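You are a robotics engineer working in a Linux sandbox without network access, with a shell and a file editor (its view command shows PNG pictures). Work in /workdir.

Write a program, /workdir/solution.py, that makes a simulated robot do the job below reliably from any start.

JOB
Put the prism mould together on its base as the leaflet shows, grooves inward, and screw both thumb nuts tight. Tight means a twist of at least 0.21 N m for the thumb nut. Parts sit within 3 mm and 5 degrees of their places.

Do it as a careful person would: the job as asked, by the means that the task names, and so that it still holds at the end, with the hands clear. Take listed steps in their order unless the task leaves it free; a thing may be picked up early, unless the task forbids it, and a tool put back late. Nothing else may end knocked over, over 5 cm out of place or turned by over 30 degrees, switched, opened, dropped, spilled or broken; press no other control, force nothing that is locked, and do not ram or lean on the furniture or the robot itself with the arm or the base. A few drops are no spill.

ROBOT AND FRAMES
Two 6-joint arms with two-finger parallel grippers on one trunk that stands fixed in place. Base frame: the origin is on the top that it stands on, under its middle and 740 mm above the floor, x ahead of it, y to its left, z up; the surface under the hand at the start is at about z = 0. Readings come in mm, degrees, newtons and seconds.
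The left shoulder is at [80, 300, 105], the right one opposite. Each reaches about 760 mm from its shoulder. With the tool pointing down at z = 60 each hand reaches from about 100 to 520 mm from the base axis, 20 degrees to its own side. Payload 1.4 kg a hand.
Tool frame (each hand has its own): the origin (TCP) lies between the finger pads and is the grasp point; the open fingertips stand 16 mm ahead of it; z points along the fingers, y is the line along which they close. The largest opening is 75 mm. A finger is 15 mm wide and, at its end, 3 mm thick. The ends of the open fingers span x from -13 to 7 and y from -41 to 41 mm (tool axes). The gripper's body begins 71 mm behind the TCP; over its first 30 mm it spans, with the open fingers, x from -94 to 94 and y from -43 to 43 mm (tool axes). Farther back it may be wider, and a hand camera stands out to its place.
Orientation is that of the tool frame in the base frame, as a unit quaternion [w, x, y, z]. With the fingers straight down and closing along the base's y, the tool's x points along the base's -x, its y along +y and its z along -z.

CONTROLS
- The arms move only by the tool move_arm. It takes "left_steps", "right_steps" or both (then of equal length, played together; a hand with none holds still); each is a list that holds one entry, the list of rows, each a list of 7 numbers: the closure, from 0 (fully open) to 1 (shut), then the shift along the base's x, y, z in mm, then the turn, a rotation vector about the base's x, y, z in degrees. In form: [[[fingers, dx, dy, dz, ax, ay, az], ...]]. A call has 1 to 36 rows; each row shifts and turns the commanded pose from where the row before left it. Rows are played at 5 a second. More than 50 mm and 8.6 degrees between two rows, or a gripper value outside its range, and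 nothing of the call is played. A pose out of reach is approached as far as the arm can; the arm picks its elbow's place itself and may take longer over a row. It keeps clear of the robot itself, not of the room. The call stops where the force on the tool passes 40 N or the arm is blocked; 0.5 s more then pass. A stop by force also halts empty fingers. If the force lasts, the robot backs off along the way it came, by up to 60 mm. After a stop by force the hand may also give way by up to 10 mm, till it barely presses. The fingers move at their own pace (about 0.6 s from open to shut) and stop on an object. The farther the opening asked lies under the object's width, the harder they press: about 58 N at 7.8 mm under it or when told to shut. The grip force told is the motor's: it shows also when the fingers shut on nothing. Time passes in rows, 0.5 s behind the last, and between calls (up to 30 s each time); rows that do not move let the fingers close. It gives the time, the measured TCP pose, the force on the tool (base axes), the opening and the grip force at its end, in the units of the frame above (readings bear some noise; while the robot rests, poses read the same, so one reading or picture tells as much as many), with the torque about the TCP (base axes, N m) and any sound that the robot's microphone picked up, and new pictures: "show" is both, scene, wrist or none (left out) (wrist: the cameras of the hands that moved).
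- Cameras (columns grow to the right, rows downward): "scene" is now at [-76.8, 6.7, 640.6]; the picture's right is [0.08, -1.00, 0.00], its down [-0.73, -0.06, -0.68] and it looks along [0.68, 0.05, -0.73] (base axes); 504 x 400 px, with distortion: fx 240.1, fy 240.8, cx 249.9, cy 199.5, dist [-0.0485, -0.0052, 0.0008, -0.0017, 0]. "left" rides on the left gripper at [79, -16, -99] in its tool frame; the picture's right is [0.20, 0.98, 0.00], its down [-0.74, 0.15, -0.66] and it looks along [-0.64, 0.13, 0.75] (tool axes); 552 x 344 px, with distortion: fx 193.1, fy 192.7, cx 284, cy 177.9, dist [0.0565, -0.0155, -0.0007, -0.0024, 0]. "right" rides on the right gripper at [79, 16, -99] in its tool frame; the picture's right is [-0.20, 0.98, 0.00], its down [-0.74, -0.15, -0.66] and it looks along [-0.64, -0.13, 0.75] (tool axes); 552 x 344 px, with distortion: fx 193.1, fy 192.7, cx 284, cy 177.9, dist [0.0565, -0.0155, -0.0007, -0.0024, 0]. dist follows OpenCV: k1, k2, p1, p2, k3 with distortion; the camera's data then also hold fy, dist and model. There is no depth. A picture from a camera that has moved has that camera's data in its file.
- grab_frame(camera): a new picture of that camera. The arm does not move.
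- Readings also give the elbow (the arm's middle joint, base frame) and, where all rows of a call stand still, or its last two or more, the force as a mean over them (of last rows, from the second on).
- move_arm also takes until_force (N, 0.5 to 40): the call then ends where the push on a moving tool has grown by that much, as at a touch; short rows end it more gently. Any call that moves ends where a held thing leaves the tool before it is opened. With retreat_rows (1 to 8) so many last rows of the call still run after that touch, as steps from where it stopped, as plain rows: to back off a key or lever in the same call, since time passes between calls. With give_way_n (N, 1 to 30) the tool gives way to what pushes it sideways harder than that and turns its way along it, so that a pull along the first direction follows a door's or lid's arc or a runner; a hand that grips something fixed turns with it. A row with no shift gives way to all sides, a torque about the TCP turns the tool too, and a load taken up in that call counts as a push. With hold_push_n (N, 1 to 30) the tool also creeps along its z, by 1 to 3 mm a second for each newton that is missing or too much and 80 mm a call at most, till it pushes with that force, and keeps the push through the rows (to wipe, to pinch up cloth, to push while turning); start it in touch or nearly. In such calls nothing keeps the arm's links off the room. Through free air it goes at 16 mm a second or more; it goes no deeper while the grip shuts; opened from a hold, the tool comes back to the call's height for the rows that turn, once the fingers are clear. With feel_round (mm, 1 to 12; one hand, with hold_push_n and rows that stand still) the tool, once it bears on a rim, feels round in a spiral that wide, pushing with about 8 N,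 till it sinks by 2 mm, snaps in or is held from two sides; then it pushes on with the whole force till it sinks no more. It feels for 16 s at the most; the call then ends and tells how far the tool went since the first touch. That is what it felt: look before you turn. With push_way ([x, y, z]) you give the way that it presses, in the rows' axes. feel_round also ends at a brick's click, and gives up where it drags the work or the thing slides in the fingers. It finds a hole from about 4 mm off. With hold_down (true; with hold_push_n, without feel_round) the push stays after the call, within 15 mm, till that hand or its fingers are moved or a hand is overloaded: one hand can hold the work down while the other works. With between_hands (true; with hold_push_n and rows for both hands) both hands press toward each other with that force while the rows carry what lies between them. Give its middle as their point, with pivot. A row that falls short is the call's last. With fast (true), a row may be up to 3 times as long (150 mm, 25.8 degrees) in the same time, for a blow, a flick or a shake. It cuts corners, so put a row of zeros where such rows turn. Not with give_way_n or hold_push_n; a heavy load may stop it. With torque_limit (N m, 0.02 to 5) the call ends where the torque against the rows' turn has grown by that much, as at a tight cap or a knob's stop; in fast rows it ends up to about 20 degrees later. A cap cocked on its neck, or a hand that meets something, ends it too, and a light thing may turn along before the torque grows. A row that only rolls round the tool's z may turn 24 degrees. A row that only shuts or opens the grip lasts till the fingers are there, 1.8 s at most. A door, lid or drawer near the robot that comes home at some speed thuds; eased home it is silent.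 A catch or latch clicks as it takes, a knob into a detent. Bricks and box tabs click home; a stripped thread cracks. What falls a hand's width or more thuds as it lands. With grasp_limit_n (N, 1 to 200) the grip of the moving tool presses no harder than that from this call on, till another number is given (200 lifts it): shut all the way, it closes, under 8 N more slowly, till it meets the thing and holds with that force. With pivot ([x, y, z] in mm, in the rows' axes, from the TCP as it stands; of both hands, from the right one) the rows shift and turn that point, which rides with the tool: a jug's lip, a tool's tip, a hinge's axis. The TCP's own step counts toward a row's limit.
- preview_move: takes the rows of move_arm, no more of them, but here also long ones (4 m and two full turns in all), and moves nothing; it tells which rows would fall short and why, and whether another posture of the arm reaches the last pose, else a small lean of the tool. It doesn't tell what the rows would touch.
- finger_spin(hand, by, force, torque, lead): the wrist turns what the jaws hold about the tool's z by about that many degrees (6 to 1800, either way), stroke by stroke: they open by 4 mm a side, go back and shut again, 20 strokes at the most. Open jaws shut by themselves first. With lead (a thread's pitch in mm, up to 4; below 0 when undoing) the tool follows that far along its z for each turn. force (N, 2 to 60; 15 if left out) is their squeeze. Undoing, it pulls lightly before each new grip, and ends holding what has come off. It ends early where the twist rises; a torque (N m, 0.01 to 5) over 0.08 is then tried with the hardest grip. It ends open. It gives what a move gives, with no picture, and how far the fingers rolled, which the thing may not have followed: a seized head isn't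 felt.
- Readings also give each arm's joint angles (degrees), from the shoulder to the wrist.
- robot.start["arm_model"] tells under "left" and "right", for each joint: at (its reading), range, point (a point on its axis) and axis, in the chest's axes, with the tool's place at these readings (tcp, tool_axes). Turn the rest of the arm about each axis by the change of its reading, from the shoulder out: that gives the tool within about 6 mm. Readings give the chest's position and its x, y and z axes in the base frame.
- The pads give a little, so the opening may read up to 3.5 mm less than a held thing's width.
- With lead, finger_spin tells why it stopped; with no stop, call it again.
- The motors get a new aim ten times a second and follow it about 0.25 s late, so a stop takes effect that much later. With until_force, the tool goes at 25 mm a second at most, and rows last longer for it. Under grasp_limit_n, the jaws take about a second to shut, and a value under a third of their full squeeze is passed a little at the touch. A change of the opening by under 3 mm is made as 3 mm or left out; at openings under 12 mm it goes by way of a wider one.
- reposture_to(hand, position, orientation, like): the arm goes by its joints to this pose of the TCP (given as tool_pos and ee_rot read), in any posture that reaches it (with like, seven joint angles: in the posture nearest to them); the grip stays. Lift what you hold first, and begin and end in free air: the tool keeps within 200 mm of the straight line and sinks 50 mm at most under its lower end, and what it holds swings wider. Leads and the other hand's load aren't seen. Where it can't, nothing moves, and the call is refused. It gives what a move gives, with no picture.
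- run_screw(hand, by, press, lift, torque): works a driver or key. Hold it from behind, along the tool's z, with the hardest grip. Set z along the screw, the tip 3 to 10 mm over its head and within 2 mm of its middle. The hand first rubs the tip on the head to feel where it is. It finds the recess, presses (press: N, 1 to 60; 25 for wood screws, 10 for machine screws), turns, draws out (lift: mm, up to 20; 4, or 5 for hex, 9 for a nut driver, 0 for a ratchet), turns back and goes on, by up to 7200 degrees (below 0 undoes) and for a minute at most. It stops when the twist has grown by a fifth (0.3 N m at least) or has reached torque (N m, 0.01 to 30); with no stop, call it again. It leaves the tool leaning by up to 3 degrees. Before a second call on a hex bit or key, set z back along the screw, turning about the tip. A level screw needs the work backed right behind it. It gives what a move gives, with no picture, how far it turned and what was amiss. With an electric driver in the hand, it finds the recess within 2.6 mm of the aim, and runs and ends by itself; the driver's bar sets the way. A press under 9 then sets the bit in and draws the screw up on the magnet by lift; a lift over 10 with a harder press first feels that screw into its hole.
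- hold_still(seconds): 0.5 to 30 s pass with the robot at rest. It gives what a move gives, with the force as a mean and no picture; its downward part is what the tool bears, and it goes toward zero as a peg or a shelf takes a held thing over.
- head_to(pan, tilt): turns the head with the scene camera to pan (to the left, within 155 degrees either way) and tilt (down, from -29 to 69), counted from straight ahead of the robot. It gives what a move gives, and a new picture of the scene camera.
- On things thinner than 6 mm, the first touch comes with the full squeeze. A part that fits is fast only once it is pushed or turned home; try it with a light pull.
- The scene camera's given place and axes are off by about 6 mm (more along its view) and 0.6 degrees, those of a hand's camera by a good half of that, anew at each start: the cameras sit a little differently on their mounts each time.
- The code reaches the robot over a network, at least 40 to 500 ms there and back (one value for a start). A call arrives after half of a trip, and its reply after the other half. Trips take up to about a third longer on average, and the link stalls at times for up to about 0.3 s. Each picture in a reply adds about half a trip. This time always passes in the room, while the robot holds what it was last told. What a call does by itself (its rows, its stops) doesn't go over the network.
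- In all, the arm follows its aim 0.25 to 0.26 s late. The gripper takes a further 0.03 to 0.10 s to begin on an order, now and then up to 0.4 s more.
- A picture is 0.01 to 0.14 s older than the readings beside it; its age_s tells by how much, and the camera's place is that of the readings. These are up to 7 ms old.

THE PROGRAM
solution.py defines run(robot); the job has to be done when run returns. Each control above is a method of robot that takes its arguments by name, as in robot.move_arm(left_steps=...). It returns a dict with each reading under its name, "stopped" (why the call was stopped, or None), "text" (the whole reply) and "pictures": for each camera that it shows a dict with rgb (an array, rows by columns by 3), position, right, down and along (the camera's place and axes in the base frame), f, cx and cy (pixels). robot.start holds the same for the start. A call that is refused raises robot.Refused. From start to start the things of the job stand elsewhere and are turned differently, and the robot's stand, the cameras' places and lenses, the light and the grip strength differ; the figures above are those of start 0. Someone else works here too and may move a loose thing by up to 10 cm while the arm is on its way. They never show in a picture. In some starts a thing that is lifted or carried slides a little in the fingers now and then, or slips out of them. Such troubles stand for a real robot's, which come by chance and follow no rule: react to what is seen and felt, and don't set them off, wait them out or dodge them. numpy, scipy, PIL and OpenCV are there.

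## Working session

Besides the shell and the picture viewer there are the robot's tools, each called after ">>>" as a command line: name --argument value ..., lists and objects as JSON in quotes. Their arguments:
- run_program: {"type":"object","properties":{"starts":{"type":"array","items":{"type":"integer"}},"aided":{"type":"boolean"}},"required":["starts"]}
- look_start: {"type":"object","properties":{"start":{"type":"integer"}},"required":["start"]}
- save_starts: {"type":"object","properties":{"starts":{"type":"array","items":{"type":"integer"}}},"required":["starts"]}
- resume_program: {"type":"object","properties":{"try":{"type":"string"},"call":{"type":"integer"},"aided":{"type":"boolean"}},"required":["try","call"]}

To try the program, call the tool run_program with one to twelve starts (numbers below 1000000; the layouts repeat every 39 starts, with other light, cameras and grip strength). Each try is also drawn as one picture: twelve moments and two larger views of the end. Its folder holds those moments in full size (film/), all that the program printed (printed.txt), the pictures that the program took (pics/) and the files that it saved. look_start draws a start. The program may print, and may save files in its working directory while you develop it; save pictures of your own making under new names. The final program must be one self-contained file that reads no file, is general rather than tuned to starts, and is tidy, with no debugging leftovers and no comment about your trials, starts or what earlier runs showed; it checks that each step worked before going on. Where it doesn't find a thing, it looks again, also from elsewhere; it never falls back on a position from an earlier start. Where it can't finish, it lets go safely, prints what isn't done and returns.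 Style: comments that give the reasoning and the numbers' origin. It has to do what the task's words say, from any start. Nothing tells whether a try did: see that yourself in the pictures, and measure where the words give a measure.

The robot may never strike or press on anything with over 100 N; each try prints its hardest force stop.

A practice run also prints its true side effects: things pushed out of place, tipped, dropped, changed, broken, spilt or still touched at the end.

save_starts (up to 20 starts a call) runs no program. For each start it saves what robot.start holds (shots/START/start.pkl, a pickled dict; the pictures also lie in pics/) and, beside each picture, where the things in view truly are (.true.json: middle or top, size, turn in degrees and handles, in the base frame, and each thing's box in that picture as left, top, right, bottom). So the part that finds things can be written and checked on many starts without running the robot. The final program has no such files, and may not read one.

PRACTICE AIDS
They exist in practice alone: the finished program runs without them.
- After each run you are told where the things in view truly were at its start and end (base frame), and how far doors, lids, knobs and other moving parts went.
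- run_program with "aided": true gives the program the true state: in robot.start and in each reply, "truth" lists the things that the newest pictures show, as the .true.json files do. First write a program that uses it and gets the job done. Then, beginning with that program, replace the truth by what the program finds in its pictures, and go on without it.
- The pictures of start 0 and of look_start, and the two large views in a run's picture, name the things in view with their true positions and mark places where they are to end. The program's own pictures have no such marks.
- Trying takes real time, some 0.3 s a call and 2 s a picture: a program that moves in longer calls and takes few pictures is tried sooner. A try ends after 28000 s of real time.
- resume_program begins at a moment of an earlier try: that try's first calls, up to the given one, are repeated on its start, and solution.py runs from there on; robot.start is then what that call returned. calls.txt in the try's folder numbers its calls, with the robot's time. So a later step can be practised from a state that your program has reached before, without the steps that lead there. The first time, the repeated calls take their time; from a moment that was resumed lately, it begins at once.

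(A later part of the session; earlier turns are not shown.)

```bash
cd /workdir; cat src/d_arm.py
```

```text
# ---------------------------------------------------------------------------- the arms

JOINTS = [0, 1, 3, 4, 5, 6]     # the third of the seven joint readings is a dummy
SHOULDER, ELBOW, WRIST = 1, 2, 3        # pitch joints; the wrist's limit bounds the reach with fingers down
NO_LOAD = np.zeros(3), 0.0      # centre in tool axes, weight in newtons


class Arm:
    """One arm: where its tool truly is, and how to get it to a true pose in spite of its friction."""

    # Per joint, from comparing readings with pictures of the base.
    OFFSET = (0.8, 0.8, 1.2, 3.0, 3.0, 2.5)             # spread of the constant reading errors
    WANDER = np.array([0.05, 0.06, 0.08, 0.12, 0.12, 0.12])      # the part that changes with posture
    FLEX = np.array([0.47, 0.08, 0.02, 0.11, 0.08, 0.11])        # share of its lag that the reading doesn't show
    FRICTION = (0.55, 1.3, 1.1, 0.8, 0.85, 0.65)        # how far a moving joint trails its aim
    STICTION = np.array([0.15, 0.5, 0.4, 0.4, 0.25, 0.2])       # a shorter step may not break it loose
    COMPLIANCE = np.array([0.7, 0.7, 0.65, 7, 7.5, 7])  # degrees that it yields to a load of 1 N m

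    def __init__(self, robot, name, belief):
        self.robot, self.name, self.belief = robot, name, belief
        start = robot.start
        model, chest = start['arm_model'][name], np.array(start['chest position'])
        self.home, self.range = np.array(model['at'])[JOINTS], np.array(model['range'])[JOINTS]
        self.points, self.axes = np.array(model['point'])[JOINTS] + chest, np.array(model['axis'])[JOINTS]
        self.axes /= norm(self.axes, axis=1, keepdims=True)
        self.home_pose = pose(np.array(model['tcp']) + chest, turn(turn_vector(np.array(model['tool_axes']).T)))
        self.side = np.sign(self.points[0, 1])
        self.clockwise = np.sign(self.axes[5] @ self.home_pose[:3, 2])      # the sense of the last joint

        self.offset, self.shift = belief.add(self.OFFSET), belief.add((10, 10, 8))
        self.sag, self.flex = belief.add((0.4, 0.4, 0.4)), belief.add((0.05, 0.02, 0.02, 0.03, 0.03, 0.03))
        self.wander = belief.add(self.WANDER)

        self.reading = self.aim = self.read_joints(start)
        self.joints, self.lag = self.reading, np.zeros(6)
        self.opening, self.closure = start[name + '_grip_width'], 0.0
        self.held, self.load, self.idle_twist = None, NO_LOAD, 0.1
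        # A joint rests anywhere in a band about its aim. Its middle and half width are learnt on the way.
        self.band = np.c_[np.zeros(6), self.FRICTION]
        self.band_doubt = np.tile(np.diag([0.2 ** 2, 0.2 ** 2]), (6, 1, 1))

        mount = inv(self.read_pose(start)) @ camera_pose(start['pictures'][name])
        self.camera = Thing(belief, 'camera', mount, (3.3, 2.2, 3.3, 0.3, 0.3, 0.3), self)
        self.fingers = Thing(belief, 'fingers', np.eye(4), np.zeros(6), self, finger_shape(np.sign(mount[1, 3])))

    # ---- kinematics

    def forward(self, q):
        """Tool poses for a stack of joint angles, and their Jacobians at the tool."""
        q = np.atleast_2d(q)
        R, p = np.tile(np.eye(3), (len(q), 1, 1)), np.zeros((len(q), 3))
        points, axes = [], []
        for point, axis, angle in zip(self.points, self.axes, (q - self.home).T):
            points.append(R @ point + p)
            axes.append(R @ axis)
            R = R @ turn(np.outer(angle, axis))
            p = points[-1] - R @ point
        T = np.tile(np.eye(4), (len(q), 1, 1))
        T[:, :3, :3], T[:, :3, 3] = R @ self.home_pose[:3, :3], R @ self.home_pose[:3, 3] + p
        axes, levers = np.stack(axes, 2), T[:, :3, 3:] - np.stack(points, 2)
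        return T, np.concatenate([np.cross(axes, levers, axis=1) * RAD, axes], 1)

    def guess(self, goals):
        """Rough joint angles with the elbow up and the wrist not flipped, as the arm stands at the start."""
        wrist = goals[:, :3, 3] - 165 * goals[:, :3, 2] - self.points[0]     # the last two axes meet 165 mm behind the tool
        pan = np.arctan2(wrist[:, 1], wrist[:, 0]) / RAD
        rest = turn(np.outer(-pan, UP)) @ goals[:, :3, :3] @ self.home_pose[:3, :3].T
        q = np.tile(self.home, (len(goals), 1))
        q[:, 0] += pan * self.axes[0, 2]
        q[:, 3:] += Rotation.from_matrix(rest).as_euler('YXZ', degrees=True) * self.axes[(3, 4, 5), (1, 0, 2)]
        return q

    def inverse(self, goals, lean=False):
        """Joint angles for a stack of poses. With `lean`, the tool tilts where the wrist would hit its limit."""
        q = self.guess(goals)
        for _ in range(40):
            T, J = self.forward(q)
            error = np.c_[goals[:, :3, 3] - T[:, :3, 3], turn_vector(goals[:, :3, :3] @ T[:, :3, :3].transpose(0, 2, 1))]
            step = np.linalg.solve(J, error[..., None])[..., 0]
            if lean:
                way = np.linalg.solve(J, np.c_[np.zeros((len(q), 3)), J[:, 3:, WRIST]][..., None])[..., 0]
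                excess = q[:, WRIST] + step[:, WRIST] - self.limits()[WRIST, 1] - self.errors(self.belief.x, q)[:, WRIST] + 0.5
                step -= way * (np.maximum(excess, 0) / way[:, WRIST])[:, None]
            q += step * np.minimum(1, 15 / (np.abs(step).max(1, keepdims=True) + 1e-9))
            if np.abs(step).max() < 2e-3:
                break
        return q

    def limits(self):
        """The robot refuses aims within 2 degrees of a limit, and the aim runs ahead by the friction.

        The elbow stays bent by 30 degrees: nearer to straight, a millimetre of reach takes degrees of turn.
        """
        limits = self.range + (3.8, -3.8)
        limits[ELBOW, 0] = 30
        return limits

    def weight_levers(self, q):
        """Lever of the hand's weight about the three pitch joints, in units of 300 mm."""
        return self.forward(q)[1][:, 2, 1:4] / (300 * RAD)

    def errors(self, x, q):
        """True joint angles minus `joints`, for a stack of postures."""
        errors = np.tile(x[self.offset] + x[self.wander] + x[self.flex] * self.lag, (len(np.atleast_2d(q)), 1))
        errors[:, 1:4] += x[self.sag] * self.weight_levers(q)
        return errors

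    def frame(self, x):
        """The tool's true pose for state x, and how that moves with x (see Thing.frame)."""
        (T,), (J,) = self.forward(self.joints + self.errors(x, self.joints))
        T[:3, 3] += x[self.shift]
        J, G = twist_map(T[:3, 3]) @ J, np.zeros((6, len(x)))
        G[:, self.offset] = G[:, self.wander] = J
        G[:, self.flex], G[:, self.sag] = J * self.lag, J[:, 1:4] * self.weight_levers(self.joints)
        G[:3, self.shift] = np.eye(3)
        return T, G

    @property
    def pose(self):
        return self.frame(self.belief.x)[0]

    def joints_for(self, poses, lean=False):
        """The values of `joints` that put the tool truly at these poses."""
        x = self.belief.x
        q = self.inverse(pose(-x[self.shift]) @ np.array(poses), lean)
        q[:, 5] = (q[:, 5] + 180) % 360 - 180
        return q - self.errors(x, q)

    def poses_at(self, q):
        return pose(self.belief.x[self.shift]) @ self.forward(q + self.errors(self.belief.x, q))[0]

    def room(self, poses):
        """For each pose, how many degrees the joint nearest to its limit has left (negative: out of reach)."""
        q, limits = self.joints_for(poses), self.limits()
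        room = np.minimum(q - limits[:, 0], limits[:, 1] - q).min(1)
        return np.where(norm((self.poses_at(q) - poses)[:, :3, 3], axis=1) < 1, room, -99)

    # ---- readings

    def read_pose(self, reply):
        w, *xyz = reply[self.name + '_ee_rot']
        return pose(reply[self.name + '_tool_pos'], Rotation.from_quat([*xyz, w]).as_matrix())

    def read_joints(self, reply):
        """Joint readings come in steps of 0.1 degrees, 0.7 mm at the tool; the pose reading refines them."""
        q = np.array(reply[self.name + '_joint angles'])[JOINTS]
        (T,), (J,) = self.forward(q)
        return q + np.linalg.solve(J.T @ J + np.eye(6), J.T @ step_between(T, self.read_pose(reply)))

    def take_in(self, reply):
        self.reply, self.opening = reply, reply[self.name + '_grip_width']
        self.reading = self.read_joints(reply)
        lag = self.reading - self.aim
        joints = self.reading + self.FLEX * lag
        keep = np.exp(-norm(joints - self.joints) / 50)
        jolt = np.hypot(0.01, 0.06 * np.minimum(np.abs(lag - self.lag), 1))
        self.belief.loosen(self.wander, np.hypot(self.WANDER * np.sqrt(1 - keep ** 2), jolt), keep)
        self.band_doubt += np.diag([0.02 ** 2 + (1 - keep) * 0.15 ** 2, 0.01 ** 2 + (1 - keep) * 0.07 ** 2])
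        self.joints, self.lag = joints, lag

    def middle(self, q):
        """For a stack of postures, how far from them the aim must lie to carry the load and push no way."""
        T, J = self.forward(q)
        centre, weight = self.load
        lift = J[:, 2] / RAD + np.cross(J[:, 3:].transpose(0, 2, 1), (T[:, :3, :3] @ centre)[:, None])[..., 2]
        return self.band[:, 0] + self.COMPLIANCE * weight * lift / 1000

    def learn_band(self, heading, shortfall):
        """A joint that has just moved freely has stopped at the trailing edge of its band."""
        for j in np.flatnonzero(heading):
            h, P = np.array([1, heading[j]]), self.band_doubt[j]
            gain = P @ h / (h @ P @ h + 0.13 ** 2)
            self.band[j] += gain * np.clip(shortfall[j], -0.7, 0.7)
            self.band_doubt[j] = P - np.outer(gain, h @ P)

    # ---- moving

    def send(self, aims, rest=1, **options):
        """Plays joint aims as rows of move_arm. Gives False if a torque limit or the arm's reach cut that short."""
        poses, rows = self.forward(np.array([self.aim, *aims]))[0], []
        for a, b in zip(poses, poses[1:]):
            step = step_between(a, b)
            n = int(max(norm(step[:3]) / 48, norm(step[3:]) / 8.3)) + 1      # a row may be 50 mm, 8.6 degrees
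            rows += [[self.closure, *(step / n).tolist()]] * n
        rows += [[self.closure, 0, 0, 0, 0, 0, 0]] * rest
        for i in range(0, len(rows), 36):
            reply = self.robot.move_arm(**{self.name + '_steps': [rows[i:i + 36]]}, **options)
            stop = reply['stopped']
            if stop or 'out of reach' in reply['text']:
                print('STOP', self.name, stop, reply[self.name + '_torque'], reply[self.name + '_joint angles'])
                self.find_aim(reply)
                if stop and not ('torque_limit' in options and 'torque' in stop):
                    raise Trouble(stop)
                return False
        self.aim = aims[-1] if len(aims) else self.aim
        self.take_in(reply)
        return True

    def find_aim(self, reply):
        """After a stop the robot's aim isn't known, so it is set anew to where the arm stands."""
        self.aim = (self.read_joints(reply) + self.band[:, 0]).clip(*(self.range + (2.5, -2.5)).T)
        T = self.forward(self.aim)[0][0]
        *xyz, w = Rotation.from_matrix(T[:3, :3]).as_quat().tolist()
        try:
            reply = self.robot.reposture_to(hand=self.name, position=T[:3, 3].tolist(), orientation=[w, *xyz],
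                                            like=reply[self.name + '_joint angles'])
        except self.robot.Refused:      # the robot then aims at where it was stopped
            self.aim = self.read_joints(reply)
        self.take_in(reply)

    def follow(self, path, free=True, **options):
        """Leads the joints along `path`, aiming ahead of each by its friction.

        A joint left at the edge of its band slips on later, so in `free` air the aim ends in the middle.
        """
        start = at = turned_at = self.joints
        heading, aims = np.zeros(6), []
        for q, middle in zip(path, self.middle(np.array(path))):
            way = np.where(np.abs(q - at) > 0.02, np.sign(q - at), 0)
            turned_at = np.where(way * heading < 0, at, turned_at)
            heading, at = np.where(way, way, heading), np.where(way, q, at)
            aims.append(at + middle + heading * self.band[:, 1])
        aims += [aims[-1]] + [at + middle] * free
        done = self.send(np.clip(aims, *(self.range + (2.2, -2.2)).T), rest=0, **options)
        if not done and norm((self.forward(at)[0] - self.forward(self.joints)[0])[0, :3, 3]) > 15:
            raise Trouble('a pose is out of reach')
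        if done and free:
            moved = np.abs(at - turned_at) > np.where(turned_at == start, self.STICTION, 0.45)
            self.learn_band(heading * moved, at - self.joints)
        self.last = at - start, at - self.joints
        return done

    def line(self, start, goal, speed):
        """Joint angles along a straight line between two true poses."""
        step = step_between(start, goal)
        return self.joints_for([nudge(start, step * u) for u in easing(max(norm(step[:3]), 4 * norm(step[3:])), speed)], True)

    def swing(self, start, goal, speed):
        """Joint angles between two true poses, each joint turning evenly, so none passes its limit."""
        a, b = self.joints_for([start, goal], True)
        return a + np.outer(easing(np.max(np.abs(b - a) * (6, 6, 6, 4, 4, 4)), speed), b - a)

    def move(self, goal, speed=100.0, free=True):
        return self.follow(self.line(self.pose, goal, speed), free)

    def inch(self, goal, point, reach, hover, tolerance):
        """A short move after which `sink` would take `point` (tool axes) exactly where `goal` puts it.

        Friction makes every joint that is set moving stop about 0.1 degrees off, so only those are
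        moved that gain more than they risk. `reach` is how far the load sticks out from the point.
        Gives False, without moving, if that is so within `tolerance` at about `hover` above the goal.
        """
        wanted, J = self.joints_for([goal], True)[0] - self.joints, self.jacobian(point)
        sideways = (J - np.outer(J[:, SHOULDER], J[2] / J[2, SHOULDER])) * np.c_[[1, 1, 0, 0.5, 0.5, 0.05 + reach * RAD]]
        best, lowest = np.zeros(6), norm(sideways @ wanted) ** 2
        if lowest > tolerance ** 2:
            lowest = np.inf
            for chosen in map(np.array, itertools.product((False, True), repeat=6)):
                if chosen.any() and not chosen[SHOULDER]:
                    step = np.zeros(6)
                    step[chosen] = np.linalg.lstsq(sideways[:, chosen], sideways @ wanted, rcond=None)[0]
                    cost = norm(sideways @ (wanted - step)) ** 2 + norm(sideways * chosen * np.hypot(0.1, 0.04 * step)) ** 2
                    if cost < lowest and step[WRIST] <= max(self.limits()[WRIST, 1] - self.joints[WRIST], 0):
                        best, lowest = step, cost
        too_low = hover - J[2] @ (best - wanted)
        if abs(too_low) > 2:
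            best[SHOULDER] = too_low / J[2, SHOULDER]
        if best.any():
            # A step too short to break a joint loose gets a run-up.
            run_up = self.joints - np.sign(best) * 0.5 * (np.abs(best) < self.STICTION)
            self.follow([run_up] * (2 if (run_up != self.joints).any() else 0) + [self.joints + best / 2, self.joints + best])
        return bool(best.any())

    def sink(self, point, depth):
        """Lowers `point` by the shoulder alone: however that joint sticks and slips, the way is the same."""
        step = np.eye(6)[SHOULDER] * -depth / self.jacobian(point)[2, SHOULDER]
        self.follow(self.joints + np.outer((0.25, 0.5, 0.75, 1), step), free=False)

    def twist(self):
        """The clockwise torque, in N m, that the hand is read to exert about the vertical."""
        return self.reply[self.name + '_torque'][2]

    def jacobian(self, point):
        (T,), (J,) = self.forward(self.joints)
        return np.vstack([J[:3] + np.cross(J[3:].T, T[:3, :3] @ point).T * RAD, J[3:]])

    def picture(self):
        """A picture from the hand's camera, with readings of the same moment."""
        reply = self.robot.move_arm(show='wrist', **{self.name + '_steps': [[[self.closure, 0, 0, 0, 0, 0, 0]]]})
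        self.take_in(reply)
        return reply['pictures'][self.name]

    def relax(self):
        """Moves the aim to the middle of the band, so that the arm neither creeps nor pushes."""
        self.send(self.joints + self.middle(self.joints), rest=0)

    def set_opening(self, opening, **options):
        self.closure = float(np.clip(1 - opening / FULL_OPENING, 0, 1))
        self.send([], rest=2, **options)


def camera_pose(picture):
    return pose(picture['position'], turn(turn_vector(np.c_[picture['right'], picture['down'], picture['along']])))


def easing(length, speed):
    """Shares of a way, one for each row of 0.2 s, that start and end gently."""
    n = int(np.ceil(length / (0.2 * speed) * 1.3 + 0.01))
    u = np.arange(1, n + 1) / n
    return u - 0.5 * np.sin(2 * np.pi * u) / (2 * np.pi)
```

```bash
cd /workdir; cat src/ca_search.py; cat rl.py; cat sm.sh; cat mock.py
```

```text
# ---------------------------------------------------------------------------- finding parts

# A part's top as pictures show it: the change across its rim, the score that its rim gets at least,
# and, as logarithms of ratios to the table's green, its least brightness and its range of red over blue.
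Looks = namedtuple('Looks', 'count change score brightness tint')
LOOKS = {
    'base': Looks(1, (0, -2, 0), 0.55, -0.45, (-0.12, 0.12)),
    'hopper': Looks(1, (1, 0, 1), 0.6, -0.6, (-0.9, -0.25)),
    'plate': Looks(2, (0.7, 0, -0.7), 0.7, -0.45, (0.13, 0.4)),
    'wall': Looks(4, (0.7, 0, 0), 0.78, -0.1, (-0.15, 0.13)),
    'nut': Looks(2, (0.5, 0, -0.7), 0.7, -0.5, (0.45, 1.5)),
    'collar': Looks(2, (0.5, 0, 0), 0.8, 0.25, (-0.15, 0.2)),
}
RINGS = 'collar', 'nut'


class Search:
    """Looks all over the table, in one view, for parts whose places are unknown."""
    CELL = 2.0

    def __init__(self, view):
        self.view = view
        self.X, self.Y = np.meshgrid(np.arange(20, 540, self.CELL), np.arange(-560, 580, self.CELL))     # what the arms can reach
        rgb, free = self.plan(0)
        r, g, b = (rgb[free] + 1.0).T
        self.table = np.median(rgb[free][(g * g > 1.22 * r * b) & (g > 60)], 0)

    def cover(self, things):
        """What a known part fills in the picture is no other part.

        Others may stand on the base, but from as low as a hand its rim would pass for a wall.
        """
        for thing in things:
            for box in thing.shape.boxes[int(thing.kind == 'base' and self.view.camera.parent is None):]:
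                self.view.block(carry(inv(self.view.camera.pose) @ thing.pose, corners(*box.T)), 1)

    def explain(self, things):
        """The edges of known parts are no other part's, though one may lie across them."""
        for u, v in self.view.marks(things, self.view.belief.x, spacing=1.0).pixel.round().astype(int):
            self.view.blocked[v - 1:v + 2, u - 1:u + 2] = 1

    def sample(self, points):
        """The picture's colours at a grid of world points, and which of these points are in view."""
        pixels = self.view.project(carry(inv(self.view.camera.pose), points))
        return cv2.remap(self.view.rgb, pixels.astype(np.float32), None, cv2.INTER_LINEAR), self.view.free(pixels)

    def plan(self, height):
        """The picture as it would be from straight above, if all things were that high."""
        return self.sample(np.dstack([self.X, self.Y, np.full_like(self.X, height)]))

    def compare(self, rgb):
        """Brightness and tint (see LOOKS) of colours, and whether they are about as green as the table."""
        r, g, b = np.moveaxis(np.log((rgb + 1.0) / self.table), -1, 0)
        return (r + g + b) / 3, r - b, (2 * g - r - b > -0.12) & (np.abs(r - b) < 0.3)

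    def around(self, shape, T, inset):
        """Compares the colours at a distance inside the rim of a part's top (negative: outside)."""
        return self.compare(self.sample(carry(T, shape.point[shape.top] + inset * shape.inward[shape.top])[None])[0])

    def outlines(self, shape, change, floor=TRAY_FLOOR / 2):
        """Yields the scores and poses at which the rim of a shape's top shows in the plan, best first."""
        rim = shape.top[::1 + len(shape.top) // 70]
        points, reach = shape.point[rim], norm(shape.point[rim, :2], axis=1).max()
        rgb, free = self.plan(points[0, 2] + floor)
        maps, pad = EdgeMaps(channels_of(rgb), ~free, other=0), int(reach / self.CELL) + 2
        # What is hidden counts as a third of an edge, so a part may be hidden in part but not wholly.
        maps = [np.pad(np.where(free, maps[(sector, *change)], 0.33), pad) for sector in range(16)]
        best, yaws = np.zeros((2, *free.shape))
        for yaw in np.arange(0, shape.period, 5 / reach / RAD):     # steps that move its ends by 5 mm
            R, score = turn((0, 0, yaw)), 0
            for (u, v, _), k in zip(np.round(points @ R.T / self.CELL).astype(int) + pad, sectors(shape.inward[rim] @ R.T)):
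                score += maps[k][v:v + free.shape[0], u:u + free.shape[1]]
            yaws[score > best], best = yaw, np.maximum(score, best)
        smooth = cv2.GaussianBlur(best, (0, 0), 1)       # has its peaks in the middle of flat tops
        while True:
            k = np.unravel_index(smooth.argmax(), smooth.shape)
            T = upright(self.X[k], self.Y[k], floor, yaws[k])
            yield best[k] / len(rim), T
            away = np.abs(carry(inv(T), np.dstack([self.X, self.Y, self.X])))[..., :2]
            smooth[(away < np.abs(points[:, :2]).max(0) + 10).all(2)] = 0

    def find(self, kind):
        """Yields the poses of parts of this kind, the clearest first, on the table or in a tray."""
        shape, looks = SHAPES[kind], LOOKS[kind]
        for score, T in itertools.islice(self.outlines(shape, looks.change), 25):
            brightness, tint, _ = map(np.median, self.around(shape, T, 2.5))
            beside, _, green = self.around(shape, T, -12)
            if (score > looks.score and brightness > looks.brightness and looks.tint[0] < tint < looks.tint[1]
                    and np.percentile(beside, 70) < 0.3):        # brighter than that is the leaflet's paper
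                yield upright(*T[:2, 3], 0 if kind == 'base' or green.mean() > 0.6 else TRAY_FLOOR, yaw_of(T))

    def candidates(self, name, middle):
        """Yields kinds and poses in which a dropped part may lie near `middle`, on anything up to the studs' tips."""
        looks, reach = LOOKS[name], 140 + SHAPES[name].point[:, :2].max()
        self.X, self.Y = np.meshgrid(*np.add.outer(middle, np.arange(-reach, reach, self.CELL)))
        for kind in SHAPES:
            if role(kind) == name:
                shape, found = SHAPES[name if name in RINGS else kind], []      # any way up, a ring is about round
                for floor in range(4, 90, 16):
                    for score, T in itertools.islice(self.outlines(shape, looks.change, floor), 3):
                        brightness, tint, _ = map(np.median, self.around(shape, T, 2.5))
                        if brightness > looks.brightness - 0.55 and looks.tint[0] < tint < looks.tint[1]:       # a slope is darker
                            found.append((score, T))
                yaws = range(0, SHAPES[kind].period, 30) if name in RINGS else (0, 180) if kind == 'plate' else [0]
                for (_, T), yaw in itertools.product(sorted(found, key=lambda f: -f[0])[:2 if name in RINGS else 5], yaws):
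                    yield kind, T @ upright(yaw=yaw)

    def meeting_place(self):
        """A bare spot between the arms. Nearer than 130 mm to the mast, the robot won't let a hand go."""
        room = self.CELL * cv2.distanceTransform(cv2.medianBlur(np.uint8(self.compare(self.plan(0)[0])[2]), 5), cv2.DIST_L2, 3)
        worth = np.minimum(room, 40) - 0.3 * np.abs(self.X - 150) - 0.1 * np.abs(self.Y) - 99 * (self.X < 130)
        k = np.unravel_index(worth.argmax(), worth.shape)
        return upright(self.X[k], self.Y[k])
"""reload a look"""
import sys,pickle,glob,numpy as np
sys.path.insert(0,'/workdir')
import devrun, main; from main import *; from dv import *; from builtins import print
main.print=lambda *a:None
def load(run,k):
    d=pickle.load(open(f'runs/{run}/looks/%03d.pkl'%k,'rb')); job=devrun.restore(d['job'])
    arm=getattr(job,d['arm'])
    pic=dict(f=d['focal'][0],fy=d['focal'][1],cx=d['centre'][0]+.5,cy=d['centre'][1]+.5,dist=d['dist'],rgb=cv2.imdecode(d['rgb'],1))
    view=View(pic,arm.camera,job.things)
    for piece in gripper_pieces(arm.opening): view.block(carry(inv(arm.camera.local),piece),3)
    groups=[[job.parts[i] if i>=0 else arm.fingers for i in g] for g in d['ids']]
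    jolts={job.parts[i]:j for i,j in d['jolts'].items()}
    return d,job,arm,view,groups,jolts
def crop(view,wanted,box,k=5):
    view.last=lastfit(view,wanted); im=draw(view,k); x0,y0,x1,y1=box
    return im[y0*k:y1*k,x0*k:x1*k]
for d in runs/$1_start*; do f=$d/dev.txt; echo "== $d entered: $(awk '/^STEP/{if(n)printf "%s%d ",k,n; n=0; k=substr($2,3,1)} /entered/{n++} END{printf "%s%d",k,n}' $f) | $(tail -1 $f | cut -c1-40)"; grep -B1 TIGHT $f | grep -v '^--' | awk '/twist/{t=$2} /TIGHT/{printf "%s %d:%s  ",$2,$3,t} END{print ""}'; grep -n "Trouble\|Not done\|Traceback\|jolt" $f | cut -c1-110; done
"""dry run against a crude robot, to catch slips of the pen"""
import main,pickle,numpy as np,devrun,os,sys,json
from main import *
S=sys.argv[1] if len(sys.argv)>1 else '19'
st=pickle.load(open(f'shots/{S}/start.pkl','rb'))
pk=pickle.load(open(f'runs/017_start{S}/parked.pkl','rb'))
class R:
    Refused=RuntimeError
    def __init__(s):
        s.start=dict(st); s.start['pictures']=dict(st['pictures'],scene=pk[0][1]); s.arms={n:Arm(s,n,Belief()) for n in('left','right')}; s.q={n:a.reading for n,a in s.arms.items()}; s.w={n:75 for n in s.q}; s.tw=0
    def reply(s):
        r=dict(s.start); r.update(stopped=None,text='')
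        for n,a in s.arms.items():
            rd=(s.q[n]+Arm.FLEX*a.aim)/(1+Arm.FLEX); T=a.forward(rd)[0][0]; q=np.insert(rd,2,0); x,y,z,w=Rotation.from_matrix(T[:3,:3]).as_quat()
            r[n+'_tool_pos']=T[:3,3]; r[n+'_ee_rot']=[w,x,y,z]; r[n+'_joint angles']=q.tolist(); r[n+'_grip_width']=s.w[n]; r[n+'_torque']=[0,0,s.tw]
        return r
    def grab_frame(s,camera): return s.reply()
    def move_arm(s,show=None,**k):
        for n,a in s.arms.items():
            rows=k.get(n+'_steps',[[]])[0]
            if rows: s.tw=s.tw+.15 if len(rows)==2 and abs(rows[0][6])>1 else 0
            for row in rows:
                a.aim=a.inverse(nudge(a.forward(a.aim)[0][0],np.array(row[1:]))[None])[0]
                A=devrun.JOB[0].arms[n=='right']; mid=a.aim-A.middle(s.q[n])[0]+A.band[:,0]; f=np.array(Arm.FRICTION)
                s.q[n]=np.clip(s.q[n],mid-f,mid+f); s.w[n]=max(75*(1-row[0]),W[0])
        return s.reply()
W=[0]
_g=Job.grasp
def grasp(self,arm,part,*a): W[0]=HANDLING[part.kind].width; _g(self,arm,part,*a)
Job.grasp=grasp
def correct(s,g,j=(),**k):
    for t in sum(g,[]): t.match=1
    return sum(g,[])
View.correct=correct
_f=View.face
View.face=lambda s,t: _f(s,t) if s.camera.parent is None else False
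os.makedirs('/tmp/m',exist_ok=True); os.chdir('/tmp/m'); devrun.go(R())
```

```bash
cd /workdir; for s in 13 14 16 18; do echo "=== $s"; grep -n "TYPE\|STEP\|Trouble\|Not done\|hunt \|HUNT\|set down\|CALL\|STOP\|found" runs/026_start$s/dev.txt | cut -c1-190 | grep -v "found \(base\|hopper\|plate\|wall\)" | head -90; done
```

```text
=== 13
1:TYPE 2 51578
12:found nut [ 287.79 -318.47    3.98] 0.1 tilt [-0. -0.]
13:found nut [ 287.61 -383.2     3.99] 0.1 tilt [-0. -0.]
14:found collar [ 287.64 -247.55    4.  ] 0.0 tilt [-0. -0.]
15:found collar [ 287.43 -182.25    4.  ] 0.1 tilt [-0. -0.]
27:CALL 21 t 57.1 step 0
28:Trouble: tumbled
39:found nut [ 289.04 -317.95    3.98] 0.1 tilt [-0. -0.]
40:found nut [ 288.95 -382.58    3.99] 0.1 tilt [-0. -0.]
41:found collar [ 288.86 -247.04    4.  ] 0.0 tilt [-0. -0.]
45:hunt collar 16.2 fallen collar
46:found fallen collar [ 237.83 -164.72    2.3 ] -26.0 tilt [0.03 0.01]
47:   HUNT 1 True [([233.0, -162.0, 14.0], -117.0, 90), ([283.0, -245.0, 16.0], -90.0, 0)]
57:  set down [-0. -0. -0.]
71:STOP right None [-0.07, 0.03, -0.07] [28.7, -26.3, 0.0, 139.2, 45.5, 87.4, -8.7]
72:Not done a pose is out of reach
73:  set down [-0. -0. -0.]
=== 14
1:TYPE 2 51033
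12:found nut [ 280.67 -266.21    3.98] 0.1 tilt [ 0. -0.]
13:found nut [ 280.86 -331.46    3.99] 0.1 tilt [ 0. -0.]
14:found collar [ 280.43 -195.9     3.99] 0.1 tilt [ 0. -0.]
15:found collar [ 279.89 -130.91    3.99] 0.1 tilt [ 0. -0.]
27:CALL 22 t 58.8 step 0
28:Trouble: tumbled
39:found nut [ 278.71 -265.84    3.98] 0.1 tilt [ 0. -0.]
40:found nut [ 278.59 -330.93    3.99] 0.0 tilt [ 0. -0.]
41:found collar [ 278.64 -195.54    3.99] 0.1 tilt [ 0. -0.]
45:hunt collar 13.8 fallen collar
46:found fallen collar [ 282.78 -165.46    5.65] 149.2 tilt [-0.09 -0.17]
47:   HUNT 1 True [([289.0, -164.0, 14.0], -121.0, 90), ([283.0, -195.0, 16.0], -90.0, 0)]
57:  set down [ 0. -0.  0.]
70:CALL 64 t 164.4 step 1
71:Trouble: tumbled
82:found nut [ 278.66 -331.06    3.99] 0.1 tilt [0. 0.]
86:hunt nut 12.7 upturned nut
87:found upturned nut [ 304.88 -257.15    4.48] -0.2 tilt [-0.18 -0.06]
88:   HUNT 2 True [([308.0, -255.0, 12.0], -98.0, 180), ([283.0, -330.0, 12.0], -90.0, 0)]
90:hunt nut 15.2 upturned nut
91:found upturned nut [ 304.61 -256.25    4.96] -1.6 tilt [-0.25 -1.17]
92:   HUNT 3 True [([308.0, -255.0, 12.0], -98.0, 180), ([283.0, -330.0, 12.0], -90.0, 0)]
94:hunt collar 15.8 fallen collar
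95:found fallen collar [ 283.33 -164.77    7.97] -30.2 tilt [-0.12 -0.13]
96:   HUNT 4 True [([289.0, -164.0, 14.0], -121.0, 90), ([283.0, -195.0, 16.0], -90.0, 0)]
106:  set down [-0. -0. -0.]
119:CALL 112 t 274.9 step 2
120:Trouble: tumbled
134:hunt nut 17.0 upturned nut
135:found upturned nut [ 305.04 -256.17    3.69] -1.7 tilt [-0.65 -1.18]
136:   HUNT 5 True [([308.0, -255.0, 12.0], -98.0, 180), ([282.0, -330.0, 12.0], -90.0, 0)]
138:hunt collar 13.4 fallen collar
139:found fallen collar [ 275.33 -171.61    3.57] 108.2 tilt [-0.73 -0.23]
140:   HUNT 6 True [([279.0, -171.0, 14.0], 20.0, 90), ([283.0, -195.0, 16.0], -90.0, 0)]
150:  set down [  0. -55.  -0.]
154:hunt collar 16.2 collar
155:found collar [145.24 -17.59   0.22] -0.0 tilt [0.03 0.11]
156:   HUNT 7 True [([150.0, -16.0, 12.0], -177.0, 180), ([189.0, 54.0, 10.0], 129.0, 90)]
167:  set down [-0.06 -0.03 -0.  ]
175:Not done the upturned nut is not where it was expected
=== 16
1:TYPE 2 51265
12:found nut [ 286.17 -317.4     3.98] 0.1 tilt [-0.  0.]
13:found nut [ 286.09 -382.59    3.98] 0.1 tilt [-0.  0.]
14:found collar [ 286.52 -246.5     3.99] 0.1 tilt [-0. -0.]
15:found collar [ 286.46 -181.38    3.99] 0.1 tilt [-0. -0.]
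28:STOP right None [-0.04, 0.07, -0.05] [30.4, -26.7, 0.0, 139.6, 46.0, 86.9, -2.9]
29:Not done a pose is out of reach
30:  set down [ 0. -0.  0.]
=== 18
1:TYPE 2 51146
12:found nut [ 290.24 -310.22    3.99] -0.1 tilt [-0. -0.]
13:found nut [ 291.28 -375.49    3.99] 0.1 tilt [-0. -0.]
14:found collar [ 289.52 -174.26    4.  ] 0.1 tilt [ 0. -0.]
15:found collar [ 290.03 -239.47    4.  ] 0.1 tilt [-0. -0.]
27:CALL 23 t 62.0 step 0
28:Trouble: tumbled
39:found nut [ 288.51 -311.33    3.99] -0.0 tilt [-0.  0.]
40:found nut [ 289.24 -376.25    3.99] 0.0 tilt [-0. -0.]
41:found collar [ 288.57 -240.37    4.  ] 0.1 tilt [-0. -0.]
45:hunt collar 0 None
46:   HUNT 1 False [([263.0, -201.0, 14.0], 174.0, 90), ([283.0, -245.0, 16.0], -90.0, 0)]
48:hunt collar 11.6 fallen collar
49:found fallen collar [ 266.92 -197.59    4.17] 84.4 tilt [ 0.13 -0.05]
50:   HUNT 2 True [([263.0, -201.0, 14.0], 174.0, 90), ([283.0, -245.0, 16.0], -90.0, 0)]
60:  set down [-0. -0. -0.]
73:CALL 70 t 177.1 step 1
74:Trouble: tumbled
85:found nut [ 289.08 -376.55    4.  ] -0.0 tilt [-0. -0.]
89:hunt nut 0 None
90:   HUNT 3 False [([216.0, -196.0, 17.0], 91.0, 90), ([283.0, -380.0, 12.0], -90.0, 0)]
92:hunt nut 17.2 fallen nut
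93:found fallen nut [ 218.61 -193.64   -3.83] 2.9 tilt [ 0.16 -2.21]
94:   HUNT 4 True [([216.0, -196.0, 17.0], 91.0, 90), ([283.0, -380.0, 12.0], -90.0, 0)]
96:hunt collar 12.6 fallen collar
97:found fallen collar [ 265.36 -197.2     7.41] 85.0 tilt [1.19 0.05]
98:   HUNT 5 True [([263.0, -201.0, 14.0], 174.0, 90), ([282.0, -245.0, 16.0], -69.0, 0)]
109:  set down [ 0. -0.  0.]
123:STOP right None [-0.06, 0.05, 0.06] [59.8, -48.1, 0.0, 155.8, 27.0, 114.3, 23.9]
124:CALL 121 t 301.0 step 2
125:Trouble: tumbled
139:hunt nut 10.4 fallen nut
140:found fallen nut [ 219.18 -191.1    -2.6 ] -177.3 tilt [0.   0.14]
141:   HUNT 6 True [([216.0, -196.0, 17.0], 91.0, 90), ([281.0, -378.0, 12.0], -97.0, 0)]
143:hunt collar 17.6 collar
144:found collar [ 240.39 -169.87    7.13] -0.6 tilt [-0.03 -0.11]
145:   HUNT 7 True [([237.0, -174.0, 16.0], 81.0, 180), ([282.0, -245.0, 16.0], -69.0, 0)]
157:  set down [0. 0. 0.]
171:  set down [-0. -0. -0.]
180:STOP right None [-0.06, 0.03, 0.0] [55.9, -42.7, 0.0, 153.8, 42.1, 121.6, 46.6]
181:Not done a pose is out of reach
```

```bash
cd /workdir; sed -n 119,180p runs/026_start14/dev.txt | cut -c1-220; echo; sed -n 140,185p runs/026_start18/dev.txt | cut -c1-220
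```

```text
CALL 112 t 274.9 step 2
Trouble: tumbled
found base [317.47  77.04   0.  ] -3.1 tilt [0. 0.]
found hopper [ 393.62 -230.77    3.98] 0.2 tilt [-0. -0.]
      face 47.4 54.1
found plate [ 233.2  -230.89    4.  ] -90.0 tilt [-0. -0.]
      face 42.8 54.4
found plate [234.57 380.45   3.97] -90.0 tilt [-0. -0.]
found wall [434.12 383.65   3.99] 90.2 tilt [-0.  0.]
found wall [384.7  375.36   4.01] 89.9 tilt [ 0. -0.]
found wall [334.88 383.53   3.98] 89.6 tilt [-0. -0.]
found wall [284.67 375.81   4.01] 89.8 tilt [ 0. -0.]
    [32 c118 t296 l] [-0.2  0.1  0.4 -0.  -0.   0. ] | b441:0.84 F102:0.86
    [33 c121 t308 r] [ 0.1 -0.2 -0.8 -0.3 -0.3 -0. ] | b464:0.82 c42:0.72 n38:0.88 F102:0.85
    [34 c123 t313 r] [ 0.   0.3  0.1  0.2 -0.  -0. ] | h437:0.86 p194:0.86 F102:0.82
hunt nut 17.0 upturned nut
found upturned nut [ 305.04 -256.17    3.69] -1.7 tilt [-0.65 -1.18]
   HUNT 5 True [([308.0, -255.0, 12.0], -98.0, 180), ([282.0, -330.0, 12.0], -90.0, 0)]
    [35 c126 t323 r] [ 0.1 -0.2  0.  -0.1 -0.   0. ] | p207:0.83 u84:0.72 F102:0.87
hunt collar 13.4 fallen collar
found fallen collar [ 275.33 -171.61    3.57] 108.2 tilt [-0.73 -0.23]
   HUNT 6 True [([279.0, -171.0, 14.0], 20.0, 90), ([283.0, -195.0, 16.0], -90.0, 0)]
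choose left fallen collar 2 14.347529890781514 0.0
choose right fallen collar 3 2.5219459390854806 0.0
    [36 c129 t333 r] [-0.3 -0.1  0.1 -0.1 -0.1  0.1] | h492:0.86 p101:0.82 u70:0.70 f47:0.76 F102:0.76
    [37 c131 t336 r] [ 0.  -0.1 -0.1  0.1 -0.1  0. ] | h558:0.87 p98:0.83 u78:0.76 f59:0.81
    [38 c133 t340 r] [-0.3  0.1 -0.1  0.   0.1  0.1] | h536:0.88 p107:0.85 u39:0.75 f67:0.83
  grasp miss [-0.    0.52 -0.65  0.09  0.14  0.16]
  closed 19.6 55.3
    [39 c136 t344 r] [ 0.1 -0.1  0.  -0.  -0.1 -0. ] | h581:0.87 p122:0.83 u33:0.68 F33:0.87
  held [0.29 0.06 1.1  0.03 0.25 0.03] [0.7, 0.0, -0.9]
  set down [  0. -55.  -0.]
    [40 c138 t352 r] [ 0.6  1.4  1.5  0.3 -0.3 -0.3] | b276:0.74 F33:0.83
  down [1.91 1.91] [ 2.33  4.19  1.91  1.3  -0.46 -0.02] [-1.6, -2.3, 6.3]
    [41 c146 t374 l] [-0.3  1.  -0.4  0.6 -0.2 -0.1] | b195:0.85 c26:0.19 F102:0.88
hunt collar 16.2 collar
found collar [145.24 -17.59   0.22] -0.0 tilt [0.03 0.11]
   HUNT 7 True [([150.0, -16.0, 12.0], -177.0, 180), ([189.0, 54.0, 10.0], 129.0, 90)]
choose left collar 0 0.026881131679407547 0.04040883515359711
choose right collar 0 0.024463825474255237 1093.0399857537566
    [42 c149 t381 l] [ 0.4  1.2  0.7 -0.1 -0.1 -0.1] | b193:0.81 c51:0.89 F102:0.89
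      jolt collar [-1.1   0.39  0.42 -0.07 -0.14  0.17] 25.0 30.5
    [43 c151 t384 l] [0.7 0.5 1.  0.1 0.2 0. ] | b264:0.80 c58:0.84
    [44 c153 t387 l] [ 0.2 -0.5  0.2  0.1  0.   0.1] | b250:0.80 c63:0.83
  grasp miss [-0.17  0.68 -1.08  0.09 -0.39 -0.08]
  closed 19.6 54.8
    [45 c160 t398 l] [-0.1  0.1  0.2  0.1  0.   0. ] | b282:0.82 C26:0.87
  held [ 0.25  0.11  0.87  0.18  0.14 -0.  ] [0.3, 0.0, -0.1]
  set down [-0.06 -0.03 -0.  ]
    [46 c162 t401 l] [ 0.4  0.2  0.1  0.1 -0.   0. ] | b280:0.80 C25:0.87
  down [0.12 0.12] [ 0.63  1.8   0.12 -0.    0.12  0.18] [-0.8, -1.4, 7.7]
   truth [('base', 323.0, 77.0, 0.0, -3.0), ('collar', 150.0, -15.0, 0.0, 176.0), ('collar', 189.0, 54.0, -4.0, 129.0)]
choose left upturned nut 0 2.4129082330848144 0.0
choose right upturned nut 0 0.11152767207188875 0.0
    [47 c171 t423 r] [ 0.2  0.5  0.5  0.2 -0.1  0.1] | h476:0.77 p294:0.85 u74:0.71 F102:0.86
    [48 c173 t426 r] [ 0.1 -0.1 -0.   0.   0.1 -0.2] | h331:0.73 p353:0.78
Not done the upturned nut is not where it was expected
real s 546.261518239975 cpu 77.781565642

found fallen nut [ 219.18 -191.1    -2.6 ] -177.3 tilt [0.   0.14]
   HUNT 6 True [([216.0, -196.0, 17.0], 91.0, 90), ([281.0, -378.0, 12.0], -97.0, 0)]
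    [36 c134 t344 r] [ 0.   0.1 -0.1  0.   0.   0. ] | p166:0.83 f66:0.75 F105:0.85
hunt collar 17.6 collar
found collar [ 240.39 -169.87    7.13] -0.6 tilt [-0.03 -0.11]
   HUNT 7 True [([237.0, -174.0, 16.0], 81.0, 180), ([282.0, -245.0, 16.0], -69.0, 0)]
choose left collar 2 18.10372764793239 0.015968207829630963
choose right collar 0 0.29212685326248095 1093.009662192051
choose left collar 2 18.10372764793239 0.017875355811656952
choose right collar 0 0.29212685326248095 0.025551373708633876
    [37 c137 t352 r] [-0.1 -0.5  0.2 -0.2  0.1  0. ] | p144:0.82 f71:0.75 c40:0.90 F105:0.87
    [38 c139 t356 r] [-0.2  0.2 -0.3  0.   0.   0. ] | p146:0.84 f76:0.66 c43:0.89
    [39 c141 t359 r] [-0.1 -0.2  0.1 -0.  -0.  -0. ] | p146:0.81 f80:0.69 c44:0.79
  grasp miss [ 0.05  0.8   0.66  0.01  0.04 -0.28]
  closed 20.2 59.7
    [40 c144 t364 r] [ 0.2 -0.1  0.3 -0.1 -0.   0. ] | p139:0.82 f76:0.69 C23:0.82
  held [-0.78 -0.01 -0.49 -0.02  0.19 -0.01] [0.2, -0.1, 0.0]
  set down [0. 0. 0.]
    [41 c146 t369 r] [-0.  0. -0. -0. -0. -0.] | C27:0.83
  down [3.49 3.49] [-0.38  2.43  3.49  0.6  -0.05  0.06] [-0.2, 1.5, 9.9]
  down [3.43 3.43] [-0.43  2.09  3.43  0.52 -0.02  0.04] [-0.6, 0.9, 12.4]
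choose left collar 0 0.014353139142151505 0.8100485184160408
choose right collar 0 0.026650581085047503 1093.0098065695242
    [42 c155 t393 l] [-3.3  4.6 -0.8  0.3  0.1  0.1] | c51:0.87 F102:0.90
    [43 c157 t396 l] [-0.1 -1.1 -1.1  0.2  0.  -0. ] | c59:0.84
      jolt collar [-2.17 -1.47  0.   -0.    0.   -0.84] 16.6 27.7
    [44 c159 t400 l] [-0.1 -1.  -0.8  0.1  0.  -0. ] | c59:0.83
  grasp miss [-0.6  -0.58 -0.01 -0.16 -0.33 -0.01]
  closed 19.4 60.1
    [45 c165 t410 l] [-0.1 -0.2 -0.2 -0.  -0.  -0. ] | C24:0.87
  held [-0.14  0.16 -0.33  0.19 -0.14  0.  ] [-0.2, -1.2, -1.0]
  set down [-0. -0. -0.]
    [46 c167 t413 l] [-0.  -0.1 -0.1 -0.  -0.  -0. ] | C24:0.88
  down [0.92 0.92] [ 0.48  1.76  0.92 -0.06  0.2   0.26] [0.9, -0.7, 8.1]
   truth [('base', 359.0, 44.0, 0.0, -4.0), ('collar', 147.0, -2.0, 0.0, 84.0)]
choose left fallen nut 1 3.4949825785105872 0.0
choose right fallen nut 0 0.46092644793710136 0.0
    [47 c176 t436 r] [-0.1 -0.2  0.1 -0.1 -0.   0.3] | p324:0.83 f81:0.77 F105:0.88
    [48 c178 t440 r] [-0.  -0.4 -0.2 -0.1  0.   0. ] | p311:0.83 f83:0.72
   TEXT 179 move_arm ["right hand out of reach, approached as far as the arm can: row 2 (row 2: the arm would meet the robot's body; short by 7.0 mm and 1.0 degrees)"]
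STOP right None [-0.06, 0.03, 0.0] [55.9, -42.7, 0.0, 153.8, 42.1, 121.6, 46.6]
Not done a pose is out of reach
real s 571.9921207427979 cpu 75.363473754
```

```bash
cd /workdir; grep -h -A1 "out of reach" runs/02[0-6]*/dev.txt | cut -c1-260 | grep -v "^--" | grep -v "^Not done\|^Trouble" | head -60
```

```text
   TEXT 257 move_arm ['left hand out of reach, approached as far as the arm can: row 26 (row 26: joint 4 at its end (1 is at the shoulder); short by 5.0 mm and 1.0 degrees)']
STOP left a pose was out of reach [-0.01, -0.11, -0.03] [58.0, 54.1, 0.0, 20.9, 84.8, 90.0, 1.8]
found base [283.47  86.17   0.  ] 0.1
   TEXT 135 move_arm ["left hand out of reach, approached as far as the arm can: row 34 (row 34: the arm would meet the robot's body; short by 3.0 mm and 1.0 degrees)", 'stopped in row 35 (left hand): the arm was blocked; the commanded pose is now the measured
STOP left stopped in row 35 (left hand): the arm was blocked; the commanded pose is now the measured one [0.56, 0.07, -0.44] [72.9, -86.3, 0.0, 143.0, 79.0, 117.2, 63.8]
   TEXT 368 move_arm ['left hand out of reach, approached as far as the arm can: row 33 (row 33: joint 5 at its end (1 is at the shoulder); short by 10.0 mm and 6.0 degrees)']
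STOP left a pose was out of reach [0.02, -0.05, 0.03] [-46.7, -2.2, 0.0, 116.4, -71.2, 4.3, 101.6]
Traceback (most recent call last):
STOP left a pose was out of reach [-0.03, 0.09, -0.04] [132.0, -85.3, 0.0, 110.7, 86.1, 97.6, -116.6]
    [88 c363 t956 r] [ 1.3  0.1  0.2  0.2 -0.4 -0. ] | W68:0.69 n57:0.90 n78:0.88 c27:0.85
   TEXT 286 move_arm ["right hand out of reach, approached as far as the arm can: row 2 (row 2: the arm would meet the robot's body; short by 5.0 mm and 2.0 degrees)"]
STOP right a pose was out of reach [-0.1, 0.58, -0.18] [-48.6, -85.6, 0.0, 154.8, 72.6, 42.0, -108.9]
   TEXT 287 reposture_to ["stopped (right hand): the arm was blocked (arm near the robot's body); the commanded pose is now the measured one"]
    [69 c289 t647 r] [ 1.6  1.1 -0.3  0.6 -0.5 -0.1] | W63:0.78 n59:0.90 n75:0.88 c30:0.88
   TEXT 15 move_arm ["left hand out of reach, approached as far as the arm can: row 4 (row 4: the arm would meet the robot's body; short by 5.0 mm and 0.0 degrees)"]
STOP left a pose was out of reach [-0.03, 0.03, 0.02] [-8.7, -32.6, 0.0, 140.3, 71.7, 90.2, -101.2]
found base [276.07  86.78   0.  ] -7.0
   TEXT 818 move_arm ['right hand out of reach, approached as far as the arm can: row 1 (row 1: joint 6 at its end (1 is at the shoulder); short by 2.0 mm and 5.0 degrees)']
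STOP right a pose was out of reach [0.19, 0.02, -0.09] [46.2, 25.0, 0.0, 79.5, 77.2, 89.1, -115.9]
found base [349.04  89.85  -0.  ] 5.5
   TEXT 865 move_arm ['right hand out of reach, approached as far as the arm can: row 1 (row 1: joint 6 at its end (1 is at the shoulder); short by 1.0 mm and 4.0 degrees)']
STOP right a pose was out of reach [0.44, -0.17, -0.14] [45.9, 25.6, 0.0, 78.7, 78.0, 88.5, -115.5]
found base [351.48  89.65  -0.  ] 4.9
   TEXT 326 move_arm ['left hand out of reach, approached as far as the arm can: row 26 (row 26: joint 4 at its end (1 is at the shoulder); short by 4.0 mm and 0.0 degrees)']
STOP left a pose was out of reach [-0.01, -0.01, -0.07] [57.9, 55.7, 0.0, 18.0, 85.8, 90.3, 1.2]
found base [310.95  76.04   0.  ] 0.3
   TEXT 37 move_arm ["left hand out of reach, approached as far as the arm can: row 4 (row 4: the arm would meet the robot's body; short by 4.0 mm and 0.0 degrees)"]
STOP left None [-0.05, 0.04, -0.04] [-9.2, -32.4, 0.0, 140.4, 71.8, 89.8, -101.3]
   TEXT 274 move_arm ['right hand out of reach, approached as far as the arm can: row 2 (row 2: the arm is stretched; short by 9.0 mm and 0.0 degrees)']
STOP right None [-0.06, 0.02, 0.06] [60.1, 64.5, 0.0, 12.8, 40.8, 89.0, 4.2]
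choose left nut 0 1093.0265080907136 15.5712375502933
   TEXT 15 move_arm ["left hand out of reach, approached as far as the arm can: row 4 (row 4: the arm would meet the robot's body; short by 4.0 mm and 0.0 degrees)"]
STOP left None [0.01, 0.03, -0.01] [-9.2, -32.0, 0.0, 140.3, 71.8, 90.3, -101.2]
   TEXT 62 move_arm ["right hand out of reach, approached as far as the arm can: row 8 (row 8: the arm would meet the robot's body; short by 1.0 mm and 4.0 degrees)"]
STOP right None [-0.07, 0.03, -0.07] [28.7, -26.3, 0.0, 139.2, 45.5, 87.4, -8.7]
  set down [-0. -0. -0.]
   TEXT 21 move_arm ["right hand out of reach, approached as far as the arm can: row 8 (row 8: the arm would meet the robot's body; short by 1.0 mm and 3.0 degrees)"]
STOP right None [-0.04, 0.07, -0.05] [30.4, -26.7, 0.0, 139.6, 46.0, 86.9, -2.9]
  set down [ 0. -0.  0.]
   TEXT 118 move_arm ["right hand out of reach, approached as far as the arm can: row 13 (row 13: the arm would meet the robot's body; short by 1.0 mm and 4.0 degrees)"]
STOP right None [-0.06, 0.05, 0.06] [59.8, -48.1, 0.0, 155.8, 27.0, 114.3, 23.9]
   TEXT 179 move_arm ["right hand out of reach, approached as far as the arm can: row 2 (row 2: the arm would meet the robot's body; short by 7.0 mm and 1.0 degrees)"]
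STOP right None [-0.06, 0.03, 0.0] [55.9, -42.7, 0.0, 153.8, 42.1, 121.6, 46.6]
real s 571.9921207427979 cpu 75.363473754
```

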